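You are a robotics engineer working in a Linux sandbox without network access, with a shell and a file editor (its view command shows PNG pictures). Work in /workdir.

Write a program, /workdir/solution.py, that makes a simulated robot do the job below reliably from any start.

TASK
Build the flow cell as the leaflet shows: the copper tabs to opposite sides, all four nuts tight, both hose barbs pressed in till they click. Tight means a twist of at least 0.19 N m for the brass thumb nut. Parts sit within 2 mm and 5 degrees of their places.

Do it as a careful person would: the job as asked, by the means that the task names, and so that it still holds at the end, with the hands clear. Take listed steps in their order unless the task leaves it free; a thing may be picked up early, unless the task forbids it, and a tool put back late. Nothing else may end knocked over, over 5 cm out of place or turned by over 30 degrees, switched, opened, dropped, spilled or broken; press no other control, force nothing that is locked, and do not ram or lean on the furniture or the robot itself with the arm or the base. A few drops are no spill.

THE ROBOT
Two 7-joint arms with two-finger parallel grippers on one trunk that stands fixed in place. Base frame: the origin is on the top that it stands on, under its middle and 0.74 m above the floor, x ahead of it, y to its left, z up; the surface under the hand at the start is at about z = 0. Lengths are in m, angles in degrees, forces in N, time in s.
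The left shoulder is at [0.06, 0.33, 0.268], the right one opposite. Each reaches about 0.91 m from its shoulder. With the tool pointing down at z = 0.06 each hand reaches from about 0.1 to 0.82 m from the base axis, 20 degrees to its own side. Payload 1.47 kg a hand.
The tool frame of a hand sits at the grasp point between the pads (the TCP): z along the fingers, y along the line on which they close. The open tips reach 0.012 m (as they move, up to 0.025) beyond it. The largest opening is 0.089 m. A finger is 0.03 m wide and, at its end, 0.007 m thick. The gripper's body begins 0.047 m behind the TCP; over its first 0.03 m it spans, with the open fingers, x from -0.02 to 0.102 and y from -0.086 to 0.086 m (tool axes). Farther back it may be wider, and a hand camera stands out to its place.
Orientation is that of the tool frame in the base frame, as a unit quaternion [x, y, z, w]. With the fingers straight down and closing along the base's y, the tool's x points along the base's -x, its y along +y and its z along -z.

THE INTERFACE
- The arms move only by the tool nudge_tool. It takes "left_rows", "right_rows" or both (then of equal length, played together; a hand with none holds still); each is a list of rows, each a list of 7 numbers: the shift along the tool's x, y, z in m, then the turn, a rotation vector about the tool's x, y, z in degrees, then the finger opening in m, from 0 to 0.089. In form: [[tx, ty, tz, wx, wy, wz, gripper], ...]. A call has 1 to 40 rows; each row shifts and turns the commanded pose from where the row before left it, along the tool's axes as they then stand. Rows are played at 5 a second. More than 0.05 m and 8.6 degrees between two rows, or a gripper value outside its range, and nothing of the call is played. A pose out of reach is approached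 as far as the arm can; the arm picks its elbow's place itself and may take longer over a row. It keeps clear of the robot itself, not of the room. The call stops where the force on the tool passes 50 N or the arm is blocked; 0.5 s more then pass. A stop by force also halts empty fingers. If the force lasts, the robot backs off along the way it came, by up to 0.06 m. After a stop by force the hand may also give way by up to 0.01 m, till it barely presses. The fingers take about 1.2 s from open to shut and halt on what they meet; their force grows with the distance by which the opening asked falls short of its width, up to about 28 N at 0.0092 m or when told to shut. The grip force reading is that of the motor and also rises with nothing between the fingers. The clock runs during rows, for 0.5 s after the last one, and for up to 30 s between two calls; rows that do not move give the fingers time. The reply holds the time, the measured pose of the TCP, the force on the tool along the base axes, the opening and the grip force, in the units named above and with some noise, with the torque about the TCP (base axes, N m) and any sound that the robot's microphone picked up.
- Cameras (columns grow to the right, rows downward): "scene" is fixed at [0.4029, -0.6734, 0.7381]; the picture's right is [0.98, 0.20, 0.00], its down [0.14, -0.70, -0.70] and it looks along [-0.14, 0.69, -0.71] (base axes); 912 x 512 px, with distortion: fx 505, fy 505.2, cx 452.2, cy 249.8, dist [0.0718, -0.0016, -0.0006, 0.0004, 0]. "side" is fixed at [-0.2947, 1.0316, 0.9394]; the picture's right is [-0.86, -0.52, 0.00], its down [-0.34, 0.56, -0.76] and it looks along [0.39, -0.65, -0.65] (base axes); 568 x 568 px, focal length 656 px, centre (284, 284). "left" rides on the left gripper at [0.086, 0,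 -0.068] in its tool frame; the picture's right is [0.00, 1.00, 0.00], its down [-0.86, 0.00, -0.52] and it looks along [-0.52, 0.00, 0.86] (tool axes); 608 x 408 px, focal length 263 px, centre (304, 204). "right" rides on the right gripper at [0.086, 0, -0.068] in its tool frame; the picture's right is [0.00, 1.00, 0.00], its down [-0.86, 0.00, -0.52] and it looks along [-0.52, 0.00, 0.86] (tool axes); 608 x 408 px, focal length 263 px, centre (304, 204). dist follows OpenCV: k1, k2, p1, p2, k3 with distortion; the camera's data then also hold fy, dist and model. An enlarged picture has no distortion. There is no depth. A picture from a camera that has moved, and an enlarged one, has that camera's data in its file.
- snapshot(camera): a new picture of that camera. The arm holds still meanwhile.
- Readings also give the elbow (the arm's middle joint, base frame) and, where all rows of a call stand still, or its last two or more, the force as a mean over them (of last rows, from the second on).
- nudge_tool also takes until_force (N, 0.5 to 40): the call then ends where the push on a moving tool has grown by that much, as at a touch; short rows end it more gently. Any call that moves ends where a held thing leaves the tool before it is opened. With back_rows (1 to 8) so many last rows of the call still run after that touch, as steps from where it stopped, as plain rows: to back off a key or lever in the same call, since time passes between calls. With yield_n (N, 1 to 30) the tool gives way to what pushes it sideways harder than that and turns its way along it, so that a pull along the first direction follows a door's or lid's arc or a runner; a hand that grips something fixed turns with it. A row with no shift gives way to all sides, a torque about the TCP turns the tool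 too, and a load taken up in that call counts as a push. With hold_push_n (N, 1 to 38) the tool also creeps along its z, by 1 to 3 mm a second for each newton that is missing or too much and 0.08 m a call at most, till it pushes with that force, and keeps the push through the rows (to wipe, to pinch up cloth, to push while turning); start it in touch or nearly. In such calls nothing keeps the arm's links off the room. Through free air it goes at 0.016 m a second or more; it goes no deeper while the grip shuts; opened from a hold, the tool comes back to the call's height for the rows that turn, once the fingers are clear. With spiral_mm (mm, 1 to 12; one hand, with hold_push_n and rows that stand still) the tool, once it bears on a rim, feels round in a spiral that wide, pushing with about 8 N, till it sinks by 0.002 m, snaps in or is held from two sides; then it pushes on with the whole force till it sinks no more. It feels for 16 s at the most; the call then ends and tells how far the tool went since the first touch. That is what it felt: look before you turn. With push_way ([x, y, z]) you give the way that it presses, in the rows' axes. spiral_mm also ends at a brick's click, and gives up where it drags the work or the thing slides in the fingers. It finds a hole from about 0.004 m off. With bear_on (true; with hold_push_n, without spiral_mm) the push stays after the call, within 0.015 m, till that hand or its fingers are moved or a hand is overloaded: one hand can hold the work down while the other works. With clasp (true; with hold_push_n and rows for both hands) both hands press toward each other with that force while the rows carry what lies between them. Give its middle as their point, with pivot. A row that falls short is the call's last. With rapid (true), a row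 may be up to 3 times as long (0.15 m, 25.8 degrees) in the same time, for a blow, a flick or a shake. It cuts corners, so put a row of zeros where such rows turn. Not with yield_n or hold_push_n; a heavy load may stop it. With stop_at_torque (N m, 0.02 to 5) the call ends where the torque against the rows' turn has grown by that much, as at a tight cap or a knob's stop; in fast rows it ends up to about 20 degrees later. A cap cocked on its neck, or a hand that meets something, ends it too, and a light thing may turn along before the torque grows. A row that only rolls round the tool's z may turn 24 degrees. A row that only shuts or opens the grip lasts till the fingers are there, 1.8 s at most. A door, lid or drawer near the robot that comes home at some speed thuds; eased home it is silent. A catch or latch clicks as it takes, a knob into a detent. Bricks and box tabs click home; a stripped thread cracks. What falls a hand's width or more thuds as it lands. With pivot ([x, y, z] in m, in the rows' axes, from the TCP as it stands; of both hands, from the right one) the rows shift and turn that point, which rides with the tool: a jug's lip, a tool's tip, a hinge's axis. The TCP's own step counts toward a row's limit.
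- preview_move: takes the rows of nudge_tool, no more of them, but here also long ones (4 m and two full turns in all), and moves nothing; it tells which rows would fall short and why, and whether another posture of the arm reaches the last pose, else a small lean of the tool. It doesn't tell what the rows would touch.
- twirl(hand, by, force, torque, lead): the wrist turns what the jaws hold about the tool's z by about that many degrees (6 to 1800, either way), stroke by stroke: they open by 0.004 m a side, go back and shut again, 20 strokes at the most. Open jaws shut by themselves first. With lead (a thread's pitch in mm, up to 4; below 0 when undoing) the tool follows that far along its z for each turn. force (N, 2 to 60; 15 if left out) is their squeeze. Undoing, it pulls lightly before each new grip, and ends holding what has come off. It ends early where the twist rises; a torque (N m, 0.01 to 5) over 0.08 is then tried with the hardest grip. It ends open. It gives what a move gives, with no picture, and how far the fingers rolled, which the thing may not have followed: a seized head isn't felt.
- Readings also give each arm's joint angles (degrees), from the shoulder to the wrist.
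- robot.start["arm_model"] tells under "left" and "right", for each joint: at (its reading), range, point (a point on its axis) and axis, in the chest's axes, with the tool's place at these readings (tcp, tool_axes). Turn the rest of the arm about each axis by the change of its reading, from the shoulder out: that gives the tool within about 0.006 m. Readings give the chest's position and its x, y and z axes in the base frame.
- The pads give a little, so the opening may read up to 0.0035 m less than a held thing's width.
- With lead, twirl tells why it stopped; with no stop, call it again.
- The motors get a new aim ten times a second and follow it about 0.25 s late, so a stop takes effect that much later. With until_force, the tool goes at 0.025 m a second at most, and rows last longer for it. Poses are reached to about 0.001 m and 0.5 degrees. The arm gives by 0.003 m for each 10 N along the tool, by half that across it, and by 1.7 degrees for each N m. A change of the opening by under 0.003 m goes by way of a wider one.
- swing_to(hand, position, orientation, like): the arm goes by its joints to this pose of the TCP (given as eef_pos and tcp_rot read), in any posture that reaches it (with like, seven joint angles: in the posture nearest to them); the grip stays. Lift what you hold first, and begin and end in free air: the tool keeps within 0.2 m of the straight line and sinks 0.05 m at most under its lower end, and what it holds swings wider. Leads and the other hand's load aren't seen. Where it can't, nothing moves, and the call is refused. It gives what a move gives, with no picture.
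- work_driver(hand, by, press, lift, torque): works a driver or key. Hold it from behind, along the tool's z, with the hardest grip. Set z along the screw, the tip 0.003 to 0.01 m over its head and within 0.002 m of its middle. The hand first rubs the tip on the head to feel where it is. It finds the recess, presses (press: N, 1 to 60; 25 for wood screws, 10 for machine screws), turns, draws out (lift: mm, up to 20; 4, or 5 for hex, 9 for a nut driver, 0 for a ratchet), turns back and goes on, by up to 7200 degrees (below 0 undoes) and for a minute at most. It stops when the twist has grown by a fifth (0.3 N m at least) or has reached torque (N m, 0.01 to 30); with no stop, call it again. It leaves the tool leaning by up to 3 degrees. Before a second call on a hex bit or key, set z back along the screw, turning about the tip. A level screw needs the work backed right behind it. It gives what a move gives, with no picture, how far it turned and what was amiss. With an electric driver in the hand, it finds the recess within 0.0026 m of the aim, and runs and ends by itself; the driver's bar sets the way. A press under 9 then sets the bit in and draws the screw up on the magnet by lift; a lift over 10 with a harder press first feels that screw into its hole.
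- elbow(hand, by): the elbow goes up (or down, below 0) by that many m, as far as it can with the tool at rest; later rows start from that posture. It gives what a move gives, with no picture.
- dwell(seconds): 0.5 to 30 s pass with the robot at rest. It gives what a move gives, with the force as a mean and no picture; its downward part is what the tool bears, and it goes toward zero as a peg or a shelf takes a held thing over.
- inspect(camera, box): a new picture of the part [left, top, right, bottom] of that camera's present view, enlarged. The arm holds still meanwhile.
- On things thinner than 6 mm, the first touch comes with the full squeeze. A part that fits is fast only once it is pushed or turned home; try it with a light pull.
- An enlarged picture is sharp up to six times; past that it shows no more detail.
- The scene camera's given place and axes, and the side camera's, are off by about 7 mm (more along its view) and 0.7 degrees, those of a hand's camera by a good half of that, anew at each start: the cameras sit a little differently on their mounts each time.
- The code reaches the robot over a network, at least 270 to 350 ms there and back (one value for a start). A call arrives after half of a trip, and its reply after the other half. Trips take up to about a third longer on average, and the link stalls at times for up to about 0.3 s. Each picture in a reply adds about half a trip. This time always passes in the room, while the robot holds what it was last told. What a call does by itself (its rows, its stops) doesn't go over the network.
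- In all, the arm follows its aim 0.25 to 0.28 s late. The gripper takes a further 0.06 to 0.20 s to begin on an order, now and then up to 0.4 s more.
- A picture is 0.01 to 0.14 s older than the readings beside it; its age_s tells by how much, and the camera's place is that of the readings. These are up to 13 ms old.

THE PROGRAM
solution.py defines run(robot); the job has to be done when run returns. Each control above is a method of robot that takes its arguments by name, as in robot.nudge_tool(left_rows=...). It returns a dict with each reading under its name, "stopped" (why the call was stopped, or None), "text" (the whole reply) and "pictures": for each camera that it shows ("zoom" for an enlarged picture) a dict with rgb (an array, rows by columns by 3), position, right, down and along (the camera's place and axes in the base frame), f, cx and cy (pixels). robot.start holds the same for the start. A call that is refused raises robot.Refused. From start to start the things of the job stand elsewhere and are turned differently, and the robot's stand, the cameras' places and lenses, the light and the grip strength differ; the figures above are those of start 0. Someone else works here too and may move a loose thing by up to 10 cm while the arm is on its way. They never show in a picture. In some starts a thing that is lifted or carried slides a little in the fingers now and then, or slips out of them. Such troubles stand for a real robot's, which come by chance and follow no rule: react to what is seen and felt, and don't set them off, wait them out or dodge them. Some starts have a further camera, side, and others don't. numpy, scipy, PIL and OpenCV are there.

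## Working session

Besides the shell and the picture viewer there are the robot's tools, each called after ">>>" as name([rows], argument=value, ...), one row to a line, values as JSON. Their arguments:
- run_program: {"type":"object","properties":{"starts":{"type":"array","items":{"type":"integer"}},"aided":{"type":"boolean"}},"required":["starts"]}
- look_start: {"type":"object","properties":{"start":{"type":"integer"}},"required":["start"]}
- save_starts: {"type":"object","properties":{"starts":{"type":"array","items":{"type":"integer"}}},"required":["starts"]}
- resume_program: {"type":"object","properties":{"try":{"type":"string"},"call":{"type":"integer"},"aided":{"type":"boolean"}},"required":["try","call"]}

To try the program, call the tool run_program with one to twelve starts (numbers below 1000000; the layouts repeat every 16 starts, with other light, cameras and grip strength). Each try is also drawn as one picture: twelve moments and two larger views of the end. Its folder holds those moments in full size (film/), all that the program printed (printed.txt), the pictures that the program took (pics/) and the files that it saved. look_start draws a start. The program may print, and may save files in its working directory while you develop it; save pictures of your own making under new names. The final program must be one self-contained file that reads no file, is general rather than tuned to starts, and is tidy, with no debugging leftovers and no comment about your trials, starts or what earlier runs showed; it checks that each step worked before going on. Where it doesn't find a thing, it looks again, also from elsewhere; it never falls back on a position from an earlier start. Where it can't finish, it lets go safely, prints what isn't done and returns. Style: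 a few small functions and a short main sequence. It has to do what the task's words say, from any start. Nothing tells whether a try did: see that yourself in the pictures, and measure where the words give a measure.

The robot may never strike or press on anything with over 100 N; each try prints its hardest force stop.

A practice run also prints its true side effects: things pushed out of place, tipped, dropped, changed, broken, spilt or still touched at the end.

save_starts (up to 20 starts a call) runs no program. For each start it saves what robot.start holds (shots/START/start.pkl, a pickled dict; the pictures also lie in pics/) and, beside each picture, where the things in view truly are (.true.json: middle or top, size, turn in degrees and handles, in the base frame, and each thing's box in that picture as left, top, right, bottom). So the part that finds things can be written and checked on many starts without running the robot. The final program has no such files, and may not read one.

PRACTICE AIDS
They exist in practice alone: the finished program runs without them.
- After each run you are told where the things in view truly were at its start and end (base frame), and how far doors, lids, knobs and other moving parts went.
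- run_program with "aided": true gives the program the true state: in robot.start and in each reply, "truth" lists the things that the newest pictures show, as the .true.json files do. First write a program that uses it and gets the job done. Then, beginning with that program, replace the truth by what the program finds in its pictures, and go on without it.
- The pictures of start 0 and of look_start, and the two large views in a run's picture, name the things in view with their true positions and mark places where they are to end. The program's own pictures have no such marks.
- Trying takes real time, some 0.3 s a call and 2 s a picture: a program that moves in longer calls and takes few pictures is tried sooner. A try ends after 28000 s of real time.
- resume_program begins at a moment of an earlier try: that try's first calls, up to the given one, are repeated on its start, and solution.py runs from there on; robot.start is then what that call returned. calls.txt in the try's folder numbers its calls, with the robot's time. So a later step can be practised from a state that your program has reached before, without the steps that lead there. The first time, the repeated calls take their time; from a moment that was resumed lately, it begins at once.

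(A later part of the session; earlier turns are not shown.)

>>> run_program(starts=[49,50,51,53,54,56,57,59,60,61,62,63])

```text
start 49: the program ran to its end; ended at 2654 s after 968 calls; force stops 0; side effects: none; picture: runs/030_start49/film.png
truly, at the start (base frame, m): current collector middle [0.321, 0.655, 0.016], turned 18.0 degrees; graphite plate middle [0.371, 0.54, 0.023], turned 173.0 degrees; gasket middle [0.361, 0.489, 0.015], turned 18.0 degrees; membrane frame middle [0.152, 0.688, 0.016], turned 18.0 degrees; gasket middle [0.233, 0.447, 0.017], turned 18.0 degrees; graphite plate middle [0.288, 0.48, 0.022], turned 116.0 degrees; current collector middle [0.348, 0.575, 0.016], turned 18.0 degrees; insulator plate middle [0.179, 0.608, 0.017], turned 18.0 degrees; end plate middle [0.285, 0.055, 0.013], turned -86.0 degrees; spring washer middle [0.197, 0.254, 0.004], turned -61.0 degrees; spring washer middle [0.314, 0.16, 0.004], turned 50.0 degrees; spring washer middle [0.433, 0.192, 0.004], turned -112.0 degrees; spring washer middle [0.296, -0.05, 0.004], turned -146.0 degrees; brass thumb nut middle [0.44, 0.02, 0.018], turned -18.0 degrees; brass thumb nut middle [0.411, 0.278, 0.007], turned 60.0 degrees; brass thumb nut middle [0.236, -0.055, 0.007], turned -6.0 degrees
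truly, at the end (base frame, m): current collector middle [0.31, 0.295, 0.02], turned 90.0 degrees; graphite plate middle [0.31, 0.28, 0.049], turned 90.0 degrees; gasket middle [0.31, 0.28, 0.035], turned 90.0 degrees; membrane frame middle [0.31, 0.28, 0.038], turned -90.0 degrees; gasket middle [0.31, 0.28, 0.041], turned -90.0 degrees; graphite plate middle [0.31, 0.28, 0.028], turned 90.0 degrees; current collector middle [0.31, 0.265, 0.056], turned -90.0 degrees; insulator plate middle [0.31, 0.28, 0.06], turned 90.0 degrees; end plate middle [0.31, 0.28, 0.075], turned 90.0 degrees; spring washer middle [0.343, 0.228, 0.078], turned -29.0 degrees; spring washer middle [0.278, 0.228, 0.078], turned 128.0 degrees; spring washer middle [0.277, 0.332, 0.078], turned -15.0 degrees; spring washer middle [0.343, 0.332, 0.078], turned 38.0 degrees; brass thumb nut middle [0.343, 0.228, 0.089], turned -131.0 degrees; brass thumb nut middle [0.277, 0.332, 0.089], turned -179.0 degrees; brass thumb nut middle [0.343, 0.332, 0.089], turned -107.0 degrees
uncovering the parts: the fingers meet something beside it
putting in the washer: it has to be gripped anew
The flow cell is built.

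start 50: the program ran to its end; ended at 2582 s after 945 calls; force stops 0; side effects: none; picture: runs/030_start50/film.png
truly, at the start (base frame, m): current collector middle [0.431, 0.58, 0.016], turned 3.0 degrees; graphite plate middle [0.465, 0.641, 0.016], turned 107.0 degrees; gasket middle [0.426, 0.41, 0.015], turned 3.0 degrees; membrane frame middle [0.159, 0.665, 0.016], turned 23.0 degrees; gasket middle [0.261, 0.431, 0.026], turned 23.0 degrees; graphite plate middle [0.293, 0.45, 0.021], turned 27.0 degrees; current collector middle [0.436, 0.496, 0.016], turned 3.0 degrees; insulator plate middle [0.192, 0.587, 0.017], turned 23.0 degrees; end plate middle [0.162, -0.065, 0.013], turned 20.0 degrees; spring washer middle [0.188, 0.077, 0.004], turned 20.0 degrees; spring washer middle [0.31, 0.029, 0.004], turned 20.0 degrees; spring washer middle [0.396, 0.257, 0.004], turned 33.0 degrees; spring washer middle [0.257, 0.122, 0.004], turned -6.0 degrees; brass thumb nut middle [0.334, 0.154, 0.007], turned -88.0 degrees; brass thumb nut middle [0.47, -0.192, 0.007], turned 161.0 degrees; brass thumb nut middle [0.46, 0.24, 0.007], turned 144.0 degrees
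truly, at the end (base frame, m): current collector middle [0.31, 0.265, 0.056], turned -90.0 degrees; graphite plate middle [0.31, 0.28, 0.048], turned 90.0 degrees; gasket middle [0.31, 0.279, 0.035], turned 90.0 degrees; membrane frame middle [0.31, 0.28, 0.038], turned 90.0 degrees; gasket middle [0.31, 0.28, 0.041], turned -90.0 degrees; graphite plate middle [0.31, 0.279, 0.028], turned 90.0 degrees; current collector middle [0.31, 0.295, 0.02], turned 90.0 degrees; insulator plate middle [0.31, 0.28, 0.06], turned 90.0 degrees; end plate middle [0.31, 0.28, 0.075], turned 90.0 degrees; spring washer middle [0.277, 0.332, 0.078], turned -151.0 degrees; spring washer middle [0.343, 0.332, 0.078], turned 53.0 degrees; spring washer middle [0.277, 0.228, 0.078], turned 93.0 degrees; spring washer middle [0.343, 0.227, 0.078], turned -14.0 degrees; brass thumb nut middle [0.277, 0.228, 0.089], turned -104.0 degrees; brass thumb nut middle [0.277, 0.332, 0.089], turned -73.0 degrees; brass thumb nut middle [0.343, 0.332, 0.089], turned 80.0 degrees
putting in the washer: it is not seen in its place
The flow cell is built.

start 51: the program ran to its end; ended at 2317 s after 878 calls; force stops 0; side effects: none; picture: runs/030_start51/film.png
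truly, at the start (base frame, m): current collector middle [0.403, 0.184, 0.016], turned 3.0 degrees; graphite plate middle [0.429, -0.109, 0.006], turned 95.0 degrees; gasket middle [0.396, 0.014, 0.015], turned 3.0 degrees; membrane frame middle [0.19, 0.216, 0.016], turned -3.0 degrees; gasket middle [0.175, -0.039, 0.015], turned -3.0 degrees; graphite plate middle [0.56, 0.191, 0.006], turned 111.0 degrees; current collector middle [0.407, 0.099, 0.016], turned 3.0 degrees; insulator plate middle [0.185, 0.131, 0.017], turned -3.0 degrees; end plate middle [0.153, -0.181, 0.013], turned 76.0 degrees; spring washer middle [0.442, -0.197, 0.004], turned 145.0 degrees; spring washer middle [0.264, -0.433, 0.004], turned 142.0 degrees; spring washer middle [0.147, -0.477, 0.004], turned 166.0 degrees; spring washer middle [0.261, -0.351, 0.004], turned -114.0 degrees; brass thumb nut middle [0.54, -0.456, 0.007], turned 132.0 degrees; brass thumb nut middle [0.416, -0.539, 0.007], turned -135.0 degrees; brass thumb nut middle [0.219, -0.452, 0.007], turned -146.0 degrees
truly, at the end (base frame, m): current collector middle [0.31, -0.135, 0.056], turned -90.0 degrees; graphite plate middle [0.31, -0.12, 0.049], turned 90.0 degrees; gasket middle [0.31, -0.12, 0.042], turned 90.0 degrees; membrane frame middle [0.31, -0.12, 0.038], turned 90.0 degrees; gasket middle [0.31, -0.12, 0.035], turned -90.0 degrees; graphite plate middle [0.31, -0.12, 0.028], turned -90.0 degrees; current collector middle [0.31, -0.105, 0.02], turned 90.0 degrees; insulator plate middle [0.31, -0.12, 0.06], turned 90.0 degrees; end plate middle [0.311, -0.119, 0.076], turned 90.0 degrees; spring washer middle [0.343, -0.172, 0.079], turned 144.0 degrees; spring washer middle [0.343, -0.068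, 0.079], turned -72.0 degrees; spring washer middle [0.276, -0.068, 0.079], turned 167.0 degrees; spring washer middle [0.277, -0.172, 0.079], turned -87.0 degrees; brass thumb nut middle [0.343, -0.172, 0.089], turned -139.0 degrees; brass thumb nut middle [0.343, -0.068, 0.089], turned -113.0 degrees; brass thumb nut middle [0.277, -0.068, 0.089], turned 25.0 degrees
putting in the nut: the right hand fell short
putting in the nut: it is not seen in its place
putting in the barb: it has not clicked
The flow cell is built.

start 53: the program ran to its end; ended at 2570 s after 967 calls; force stops 0; side effects: none; picture: runs/030_start53/film.png
truly, at the start (base frame, m): current collector middle [0.421, 0.533, 0.016], turned -3.0 degrees; graphite plate middle [0.42, 0.387, 0.023], turned 91.0 degrees; gasket middle [0.4, 0.359, 0.015], turned -5.0 degrees; membrane frame middle [0.28, 0.58, 0.016], turned -4.0 degrees; gasket middle [0.263, 0.326, 0.015], turned -4.0 degrees; graphite plate middle [0.176, 0.631, 0.006], turned 91.0 degrees; current collector middle [0.416, 0.456, 0.016], turned 3.0 degrees; insulator plate middle [0.274, 0.495, 0.017], turned -4.0 degrees; end plate middle [0.114, 0.142, 0.013], turned 57.0 degrees; spring washer middle [0.217, 0.203, 0.004], turned -112.0 degrees; spring washer middle [0.407, -0.142, 0.015], turned -87.0 degrees; spring washer middle [0.548, -0.064, 0.004], turned 112.0 degrees; spring washer middle [0.31, -0.094, 0.004], turned -117.0 degrees; brass thumb nut middle [0.399, 0.202, 0.007], turned -61.0 degrees; brass thumb nut middle [0.421, 0.144, 0.007], turned 66.0 degrees; brass thumb nut middle [0.441, -0.255, 0.007], turned 114.0 degrees
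truly, at the end (base frame, m): current collector middle [0.31, 0.195, 0.02], turned 90.0 degrees; graphite plate middle [0.31, 0.179, 0.028], turned 91.0 degrees; gasket middle [0.31, 0.18, 0.041], turned -90.0 degrees; membrane frame middle [0.31, 0.18, 0.038], turned -90.0 degrees; gasket middle [0.31, 0.18, 0.035], turned -90.0 degrees; graphite plate middle [0.31, 0.18, 0.048], turned -90.0 degrees; current collector middle [0.31, 0.165, 0.056], turned -90.0 degrees; insulator plate middle [0.31, 0.179, 0.06], turned -90.0 degrees; end plate middle [0.309, 0.179, 0.075], turned 90.0 degrees; spring washer middle [0.342, 0.128, 0.078], turned 20.0 degrees; spring washer middle [0.277, 0.127, 0.078], turned 127.0 degrees; spring washer middle [0.276, 0.231, 0.078], turned -142.0 degrees; spring washer middle [0.342, 0.231, 0.078], turned 22.0 degrees; brass thumb nut middle [0.343, 0.232, 0.089], turned -98.0 degrees; brass thumb nut middle [0.343, 0.128, 0.089], turned 144.0 degrees; brass thumb nut middle [0.277, 0.128, 0.089], turned -81.0 degrees
putting in the collector: it slipped out of the fingers
putting in the gasket: it slipped out of the fingers
putting in the washer: it slipped out of the fingers
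putting in the washer: it is not seen in its place
The flow cell is built.

start 54: the program ran to its end; ended at 2439 s after 911 calls; force stops 0; side effects: none; picture: runs/030_start54/film.png
truly, at the start (base frame, m): current collector middle [0.353, 0.288, 0.016], turned 2.0 degrees; graphite plate middle [0.132, 0.008, 0.006], turned 157.0 degrees; gasket middle [0.344, 0.118, 0.015], turned 2.0 degrees; membrane frame middle [0.225, 0.383, 0.016], turned 0.0 degrees; gasket middle [0.225, 0.128, 0.015], turned 0.0 degrees; graphite plate middle [0.318, 0.117, 0.023], turned 94.0 degrees; current collector middle [0.356, 0.203, 0.016], turned 2.0 degrees; insulator plate middle [0.225, 0.298, 0.017], turned 0.0 degrees; end plate middle [0.175, -0.232, 0.013], turned 98.0 degrees; spring washer middle [0.35, -0.449, 0.004], turned 154.0 degrees; spring washer middle [0.268, -0.344, 0.004], turned -115.0 degrees; spring washer middle [0.357, -0.178, 0.015], turned 151.0 degrees; spring washer middle [0.465, -0.392, 0.004], turned -162.0 degrees; brass thumb nut middle [0.254, -0.445, 0.007], turned 171.0 degrees; brass thumb nut middle [0.406, -0.07, 0.007], turned 174.0 degrees; brass thumb nut middle [0.358, -0.082, 0.007], turned -169.0 degrees
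truly, at the end (base frame, m): current collector middle [0.26, -0.034, 0.056], turned -90.0 degrees; gasket middle [0.259, -0.02, 0.042], turned -90.0 degrees; gasket middle [0.259, -0.02, 0.035], turned -90.0 degrees; graphite plate middle [0.259, -0.02, 0.028], turned -90.0 degrees; current collector middle [0.26, -0.005, 0.02], turned 90.0 degrees; insulator plate middle [0.259, -0.02, 0.06], turned -90.0 degrees; end plate middle [0.259, -0.02, 0.076], turned 90.0 degrees; spring washer middle [0.292, -0.072, 0.079], turned -15.0 degrees; spring washer middle [0.292, 0.032, 0.079], turned -32.0 degrees; spring washer middle [0.226, -0.072, 0.079], turned -119.0 degrees; spring washer middle [0.227, 0.033, 0.079], turned 50.0 degrees; brass thumb nut middle [0.227, 0.032, 0.089], turned -156.0 degrees; brass thumb nut middle [0.292, -0.072, 0.089], turned -108.0 degrees; brass thumb nut middle [0.293, 0.032, 0.089], turned -31.0 degrees; brass thumb nut middle [0.226, -0.072, 0.089], turned -147.0 degrees; hose barb middle [0.259, -0.038, 0.097], turned -124.0 degrees
The flow cell is built.

start 56: the program ran to its end; ended at 2593 s after 954 calls; force stops 0; side effects: none; picture: runs/030_start56/film.png
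truly, at the start (base frame, m): current collector middle [0.421, 0.834, 0.016], turned -5.0 degrees; graphite plate middle [0.631, 0.698, 0.006], turned -86.0 degrees; gasket middle [0.392, 0.666, 0.015], turned -5.0 degrees; membrane frame middle [0.181, 0.844, 0.016], turned -12.0 degrees; gasket middle [0.123, 0.596, 0.027], turned -12.0 degrees; graphite plate middle [0.081, 0.603, 0.019], turned -115.0 degrees; current collector middle [0.414, 0.749, 0.016], turned -5.0 degrees; insulator plate middle [0.162, 0.761, 0.017], turned -12.0 degrees; end plate middle [0.229, 0.259, 0.013], turned 175.0 degrees; spring washer middle [0.174, 0.454, 0.004], turned -129.0 degrees; spring washer middle [0.472, 0.398, 0.004], turned -139.0 degrees; spring washer middle [0.333, 0.178, 0.004], turned -105.0 degrees; spring washer middle [0.562, 0.063, 0.004], turned -138.0 degrees; brass thumb nut middle [0.47, 0.444, 0.007], turned 51.0 degrees; brass thumb nut middle [0.407, 0.265, 0.018], turned -2.0 degrees; brass thumb nut middle [0.318, 0.123, 0.007], turned 158.0 degrees
truly, at the end (base frame, m): current collector middle [0.309, 0.465, 0.056], turned -90.0 degrees; graphite plate middle [0.31, 0.48, 0.028], turned -90.0 degrees; membrane frame middle [0.309, 0.48, 0.038], turned 90.0 degrees; gasket middle [0.309, 0.48, 0.035], turned -90.0 degrees; graphite plate middle [0.309, 0.48, 0.048], turned 90.0 degrees; current collector middle [0.31, 0.495, 0.02], turned 90.0 degrees; insulator plate middle [0.309, 0.48, 0.06], turned -90.0 degrees; end plate middle [0.309, 0.48, 0.075], turned -90.0 degrees; spring washer middle [0.342, 0.428, 0.078], turned 58.0 degrees; spring washer middle [0.342, 0.532, 0.078], turned -19.0 degrees; spring washer middle [0.277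, 0.532, 0.078], turned 70.0 degrees; brass thumb nut middle [0.343, 0.532, 0.089], turned -156.0 degrees; brass thumb nut middle [0.276, 0.428, 0.089], turned 72.0 degrees; brass thumb nut middle [0.277, 0.532, 0.089], turned 108.0 degrees; brass thumb nut middle [0.342, 0.428, 0.089], turned -83.0 degrees; hose barb middle [0.309, 0.462, 0.097], turned -106.0 degrees
putting in the washer: it is not where it seemed to be
putting in the washer: the fingers missed it
putting in the barb: it has not clicked
The flow cell is built.

start 57: the program ran to its end; ended at 4868 s after 1334 calls; force stops 0; side effects: none; picture: runs/030_start57/film.png
truly, at the start (base frame, m): current collector middle [0.344, 0.647, 0.016], turned 2.0 degrees; graphite plate middle [0.337, 0.475, 0.023], turned -53.0 degrees; gasket middle [0.334, 0.477, 0.015], turned 2.0 degrees; membrane frame middle [0.083, 0.714, 0.016], turned 22.0 degrees; gasket middle [0.179, 0.477, 0.015], turned 22.0 degrees; graphite plate middle [0.561, 0.668, 0.006], turned -100.0 degrees; current collector middle [0.346, 0.562, 0.016], turned 2.0 degrees; insulator plate middle [0.115, 0.635, 0.017], turned 22.0 degrees; end plate middle [0.223, 0.082, 0.013], turned -166.0 degrees; spring washer middle [0.13, 0.401, 0.004], turned 154.0 degrees; spring washer middle [0.463, -0.048, 0.004], turned -3.0 degrees; spring washer middle [0.362, 0.371, 0.004], turned -115.0 degrees; spring washer middle [0.369, -0.164, 0.004], turned 110.0 degrees; brass thumb nut middle [0.519, 0.014, 0.007], turned -129.0 degrees; brass thumb nut middle [0.374, 0.276, 0.007], turned -89.0 degrees; brass thumb nut middle [0.331, -0.003, 0.018], turned -134.0 degrees
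truly, at the end (base frame, m): current collector middle [0.26, 0.345, 0.02], turned 91.0 degrees; graphite plate middle [0.26, 0.33, 0.048], turned 91.0 degrees; gasket middle [0.261, 0.33, 0.035], turned 91.0 degrees; membrane frame middle [0.26, 0.33, 0.038], turned -89.0 degrees; gasket middle [0.261, 0.33, 0.041], turned -89.0 degrees; graphite plate middle [0.26, 0.33, 0.028], turned 91.0 degrees; current collector middle [0.26, 0.315, 0.056], turned -89.0 degrees; insulator plate middle [0.26, 0.33, 0.06], turned 91.0 degrees; end plate middle [0.26, 0.33, 0.075], turned -89.0 degrees; spring washer middle [0.227, 0.277, 0.078], turned 118.0 degrees; spring washer middle [0.226, 0.382, 0.078], turned 169.0 degrees; spring washer middle [0.292, 0.382, 0.078], turned 37.0 degrees; spring washer middle [0.294, 0.278, 0.078], turned 96.0 degrees; brass thumb nut middle [0.227, 0.381, 0.089], turned -140.0 degrees; brass thumb nut middle [0.293, 0.382, 0.089], turned 142.0 degrees; brass thumb nut middle [0.294, 0.278, 0.089], turned 19.0 degrees
uncovering the parts: it slipped out of the fingers
putting in the collector: it does not go down
putting in the gasket: it slipped out of the fingers
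putting in the gasket: it has to be gripped anew
putting in the membrane: it slipped out of the fingers
putting in the membrane: it has to be gripped anew
putting in the washer: it has to be gripped anew
putting in the nut: it slipped out of the fingers
putting in the nut: it has to be gripped anew
putting in the nut: it has to be gripped anew
putting in the nut: the fingers missed it
turning a nut: it does not go down
The flow cell is built.

start 59: the program ran to its end; ended at 2135 s after 798 calls; force stops 0; side effects: none; picture: runs/030_start59/film.png
truly, at the start (base frame, m): current collector middle [0.432, 0.343, 0.016], turned -9.0 degrees; graphite plate middle [0.43, -0.023, 0.006], turned -11.0 degrees; gasket middle [0.391, 0.178, 0.015], turned -9.0 degrees; membrane frame middle [0.199, 0.41, 0.016], turned 10.0 degrees; gasket middle [0.245, 0.159, 0.015], turned 10.0 degrees; graphite plate middle [0.298, 0.466, 0.006], turned 96.0 degrees; current collector middle [0.419, 0.259, 0.016], turned -9.0 degrees; insulator plate middle [0.214, 0.326, 0.017], turned 10.0 degrees; end plate middle [0.285, -0.236, 0.013], turned -77.0 degrees; spring washer middle [0.269, -0.345, 0.004], turned 68.0 degrees; spring washer middle [0.406, -0.091, 0.004], turned -100.0 degrees; spring washer middle [0.553, -0.358, 0.004], turned 99.0 degrees; spring washer middle [0.46, -0.11, 0.004], turned 20.0 degrees; brass thumb nut middle [0.393, -0.435, 0.007], turned 23.0 degrees; brass thumb nut middle [0.208, -0.451, 0.007], turned -140.0 degrees; brass thumb nut middle [0.381, -0.162, 0.018], turned 19.0 degrees
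truly, at the end (base frame, m): current collector middle [0.31, -0.035, 0.056], turned -90.0 degrees; graphite plate middle [0.31, -0.02, 0.049], turned 90.0 degrees; gasket middle [0.31, -0.02, 0.042], turned 90.0 degrees; membrane frame middle [0.31, -0.02, 0.038], turned -90.0 degrees; gasket middle [0.31, -0.02, 0.035], turned 90.0 degrees; graphite plate middle [0.31, -0.02, 0.028], turned -90.0 degrees; current collector middle [0.31, -0.005, 0.02], turned 90.0 degrees; insulator plate middle [0.31, -0.02, 0.06], turned -90.0 degrees; end plate middle [0.31, -0.02, 0.076], turned -90.0 degrees; spring washer middle [0.343, 0.032, 0.079], turned 62.0 degrees; spring washer middle [0.276, -0.072, 0.079], turned 137.0 degrees; spring washer middle [0.276, 0.032, 0.079], turned -169.0 degrees; spring washer middle [0.342, -0.072, 0.079], turned 60.0 degrees; brass thumb nut middle [0.277, -0.072, 0.089], turned -128.0 degrees; brass thumb nut middle [0.343, -0.072, 0.089], turned -150.0 degrees; brass thumb nut middle [0.343, 0.032, 0.089], turned 157.0 degrees
putting in the nut: the fingers missed it
The flow cell is built.

start 60: the program ran to its end; ended at 2417 s after 926 calls; force stops 0; side effects: none; picture: runs/030_start60/film.png
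truly, at the start (base frame, m): current collector middle [0.441, 0.327, 0.016], turned 5.0 degrees; graphite plate middle [0.45, 0.023, 0.006], turned -24.0 degrees; gasket middle [0.442, 0.156, 0.015], turned 5.0 degrees; membrane frame middle [0.307, 0.396, 0.016], turned -14.0 degrees; gasket middle [0.245, 0.149, 0.015], turned -14.0 degrees; graphite plate middle [0.483, 0.407, 0.006], turned 94.0 degrees; current collector middle [0.449, 0.242, 0.016], turned 5.0 degrees; insulator plate middle [0.286, 0.314, 0.017], turned -14.0 degrees; end plate middle [0.206, -0.238, 0.013], turned 50.0 degrees; spring washer middle [0.276, 0.079, 0.004], turned -159.0 degrees; spring washer middle [0.547, -0.277, 0.004], turned -10.0 degrees; spring washer middle [0.445, -0.22, 0.015], turned 41.0 degrees; spring washer middle [0.316, -0.175, 0.004], turned -3.0 degrees; brass thumb nut middle [0.165, 0.055, 0.007], turned -96.0 degrees; brass thumb nut middle [0.46, -0.444, 0.007], turned 49.0 degrees; brass thumb nut middle [0.381, -0.238, 0.018], turned 21.0 degrees
truly, at the end (base frame, m): current collector middle [0.309, -0.035, 0.056], turned -90.0 degrees; graphite plate middle [0.309, -0.019, 0.049], turned -90.0 degrees; gasket middle [0.309, -0.02, 0.042], turned 90.0 degrees; membrane frame middle [0.309, -0.02, 0.038], turned 90.0 degrees; gasket middle [0.309, -0.02, 0.035], turned 90.0 degrees; graphite plate middle [0.309, -0.02, 0.028], turned -90.0 degrees; current collector middle [0.31, -0.004, 0.02], turned 90.0 degrees; insulator plate middle [0.309, -0.019, 0.06], turned -90.0 degrees; end plate middle [0.309, -0.02, 0.076], turned -90.0 degrees; spring washer middle [0.276, -0.072, 0.079], turned 20.0 degrees; spring washer middle [0.276,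 0.032, 0.079], turned -168.0 degrees; spring washer middle [0.342, 0.032, 0.079], turned -14.0 degrees; spring washer middle [0.341, -0.072, 0.079], turned -6.0 degrees; brass thumb nut middle [0.276, 0.032, 0.089], turned -101.0 degrees; brass thumb nut middle [0.342, -0.072, 0.089], turned -41.0 degrees; brass thumb nut middle [0.342, 0.032, 0.089], turned 62.0 degrees
putting in the graphite: the fingers meet something beside it
putting in the graphite: the fingers meet something beside it
putting in the graphite: the fingers meet something beside it
putting in the graphite: no hand gets at it where it lies
putting in the nut: it has to be gripped anew
The flow cell is built.

start 61: the program ran to its end; ended at 2515 s after 915 calls; force stops 0; side effects: none; picture: runs/030_start61/film.png
truly, at the start (base frame, m): current collector middle [0.413, 0.29, 0.016], turned 0.0 degrees; graphite plate middle [0.444, 0.29, 0.023], turned -140.0 degrees; gasket middle [0.399, 0.12, 0.015], turned 0.0 degrees; membrane frame middle [0.189, 0.409, 0.016], turned 17.0 degrees; gasket middle [0.262, 0.165, 0.015], turned 17.0 degrees; graphite plate middle [0.623, 0.354, 0.006], turned -5.0 degrees; current collector middle [0.414, 0.205, 0.016], turned 0.0 degrees; insulator plate middle [0.213, 0.328, 0.017], turned 17.0 degrees; end plate middle [0.233, -0.226, 0.013], turned -3.0 degrees; spring washer middle [0.569, -0.327, 0.004], turned 16.0 degrees; spring washer middle [0.526, -0.345, 0.004], turned 79.0 degrees; spring washer middle [0.325, -0.329, 0.004], turned -21.0 degrees; spring washer middle [0.446, -0.026, 0.004], turned -19.0 degrees; brass thumb nut middle [0.202, 0.08, 0.007], turned -180.0 degrees; brass thumb nut middle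 [0.117, -0.055, 0.007], turned -73.0 degrees; brass thumb nut middle [0.338, -0.167, 0.007], turned 14.0 degrees
truly, at the end (base frame, m): current collector middle [0.31, -0.035, 0.056], turned -90.0 degrees; graphite plate middle [0.31, -0.02, 0.049], turned -89.0 degrees; gasket middle [0.31, -0.019, 0.042], turned -90.0 degrees; membrane frame middle [0.31, -0.02, 0.038], turned -90.0 degrees; gasket middle [0.31, -0.019, 0.035], turned 90.0 degrees; graphite plate middle [0.31, -0.019, 0.028], turned -90.0 degrees; current collector middle [0.31, -0.005, 0.02], turned 90.0 degrees; insulator plate middle [0.31, -0.019, 0.06], turned -90.0 degrees; end plate middle [0.31, -0.019, 0.076], turned 90.0 degrees; spring washer middle [0.276, 0.033, 0.079], turned -134.0 degrees; spring washer middle [0.343, -0.071, 0.079], turned -108.0 degrees; spring washer middle [0.277, -0.071, 0.079], turned 114.0 degrees; spring washer middle [0.342, 0.033, 0.079], turned 91.0 degrees; brass thumb nut middle [0.343, -0.071, 0.089], turned -109.0 degrees; brass thumb nut middle [0.277, 0.033, 0.089], turned -92.0 degrees; brass thumb nut middle [0.343, 0.033, 0.089], turned 165.0 degrees
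putting in the nut: the fingers missed it
The flow cell is built.

start 62: the program ran to its end; ended at 2473 s after 905 calls; force stops 0; side effects: none; picture: runs/030_start62/film.png
truly, at the start (base frame, m): current collector middle [0.448, 0.74, 0.016], turned -5.0 degrees; graphite plate middle [0.088, 0.647, 0.006], turned 115.0 degrees; gasket middle [0.418, 0.572, 0.015], turned -5.0 degrees; membrane frame middle [0.275, 0.783, 0.016], turned 0.0 degrees; gasket middle [0.275, 0.528, 0.015], turned 0.0 degrees; graphite plate middle [0.291, 0.861, 0.006], turned -20.0 degrees; current collector middle [0.44, 0.656, 0.016], turned -5.0 degrees; insulator plate middle [0.275, 0.698, 0.017], turned 0.0 degrees; end plate middle [0.126, 0.159, 0.013], turned 157.0 degrees; spring washer middle [0.404, 0.412, 0.004], turned 40.0 degrees; spring washer middle [0.388, 0.104, 0.015], turned 49.0 degrees; spring washer middle [0.529, -0.019, 0.004], turned 124.0 degrees; spring washer middle [0.165, 0.268, 0.004], turned 41.0 degrees; brass thumb nut middle [0.462, 0.084, 0.018], turned -6.0 degrees; brass thumb nut middle [0.447, -0.075, 0.007], turned 101.0 degrees; brass thumb nut middle [0.529, 0.096, 0.007], turned -124.0 degrees
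truly, at the end (base frame, m): current collector middle [0.31, 0.365, 0.056], turned -90.0 degrees; graphite plate middle [0.31, 0.38, 0.048], turned -91.0 degrees; gasket middle [0.31, 0.38, 0.035], turned -90.0 degrees; membrane frame middle [0.309, 0.38, 0.038], turned 90.0 degrees; gasket middle [0.31, 0.38, 0.041], turned 90.0 degrees; graphite plate middle [0.31, 0.38, 0.027], turned 90.0 degrees; current collector middle [0.31, 0.395, 0.02], turned 90.0 degrees; insulator plate middle [0.31, 0.38, 0.06], turned -90.0 degrees; end plate middle [0.309, 0.38, 0.075], turned 90.0 degrees; spring washer middle [0.343, 0.329, 0.078], turned 52.0 degrees; spring washer middle [0.276, 0.329, 0.078], turned 163.0 degrees; spring washer middle [0.277, 0.432, 0.078], turned 147.0 degrees; spring washer middle [0.342, 0.432, 0.078], turned 166.0 degrees; brass thumb nut middle [0.276, 0.328, 0.089], turned 99.0 degrees; brass thumb nut middle [0.343, 0.432, 0.089], turned -129.0 degrees; brass thumb nut middle [0.277, 0.432, 0.089], turned -130.0 degrees
putting in the end plate: the fingers missed it
putting in the washer: it has to be gripped anew
putting in the barb: it has not clicked
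The flow cell is built.

start 63: the program ran to its end; ended at 2585 s after 980 calls; force stops 0; side effects: none; picture: runs/030_start63/film.png
truly, at the start (base frame, m): current collector middle [0.301, 0.807, 0.016], turned 10.0 degrees; graphite plate middle [0.309, 0.792, 0.023], turned -154.0 degrees; gasket middle [0.315, 0.637, 0.015], turned 10.0 degrees; membrane frame middle [0.139, 0.865, 0.016], turned 10.0 degrees; gasket middle [0.181, 0.614, 0.015], turned 11.0 degrees; graphite plate middle [0.251, 0.636, 0.023], turned -146.0 degrees; current collector middle [0.315, 0.723, 0.016], turned 10.0 degrees; insulator plate middle [0.153, 0.781, 0.017], turned 10.0 degrees; end plate middle [0.212, 0.227, 0.013], turned -142.0 degrees; spring washer middle [0.381, 0.291, 0.015], turned 157.0 degrees; spring washer middle [0.438, 0.384, 0.004], turned 0.0 degrees; spring washer middle [0.324, 0.156, 0.004], turned -124.0 degrees; spring washer middle [0.305, 0.085, 0.004], turned -85.0 degrees; brass thumb nut middle [0.623, 0.191, 0.007], turned -13.0 degrees; brass thumb nut middle [0.532, 0.18, 0.007], turned 93.0 degrees; brass thumb nut middle [0.474, 0.279, 0.012], turned 26.0 degrees
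truly, at the end (base frame, m): current collector middle [0.31, 0.495, 0.02], turned 90.0 degrees; graphite plate middle [0.31, 0.48, 0.048], turned -90.0 degrees; gasket middle [0.31, 0.48, 0.041], turned 90.0 degrees; membrane frame middle [0.31, 0.48, 0.038], turned -90.0 degrees; gasket middle [0.31, 0.48, 0.035], turned 90.0 degrees; graphite plate middle [0.31, 0.48, 0.027], turned -90.0 degrees; current collector middle [0.31, 0.466, 0.056], turned -90.0 degrees; insulator plate middle [0.31, 0.48, 0.06], turned 90.0 degrees; end plate middle [0.31, 0.48, 0.075], turned -90.0 degrees; spring washer middle [0.277, 0.428, 0.078], turned -168.0 degrees; spring washer middle [0.277, 0.533, 0.078], turned 101.0 degrees; spring washer middle [0.343, 0.532, 0.078], turned -85.0 degrees; spring washer middle [0.343, 0.429, 0.078], turned -38.0 degrees; brass thumb nut middle [0.277, 0.532, 0.089], turned 26.0 degrees; brass thumb nut middle [0.343, 0.428, 0.089], turned -119.0 degrees; brass thumb nut middle [0.277, 0.428, 0.089], turned 176.0 degrees
putting in the nut: the fingers missed it
putting in the nut: it is not where it seemed to be
putting in the nut: it has to be gripped anew
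The flow cell is built.
```

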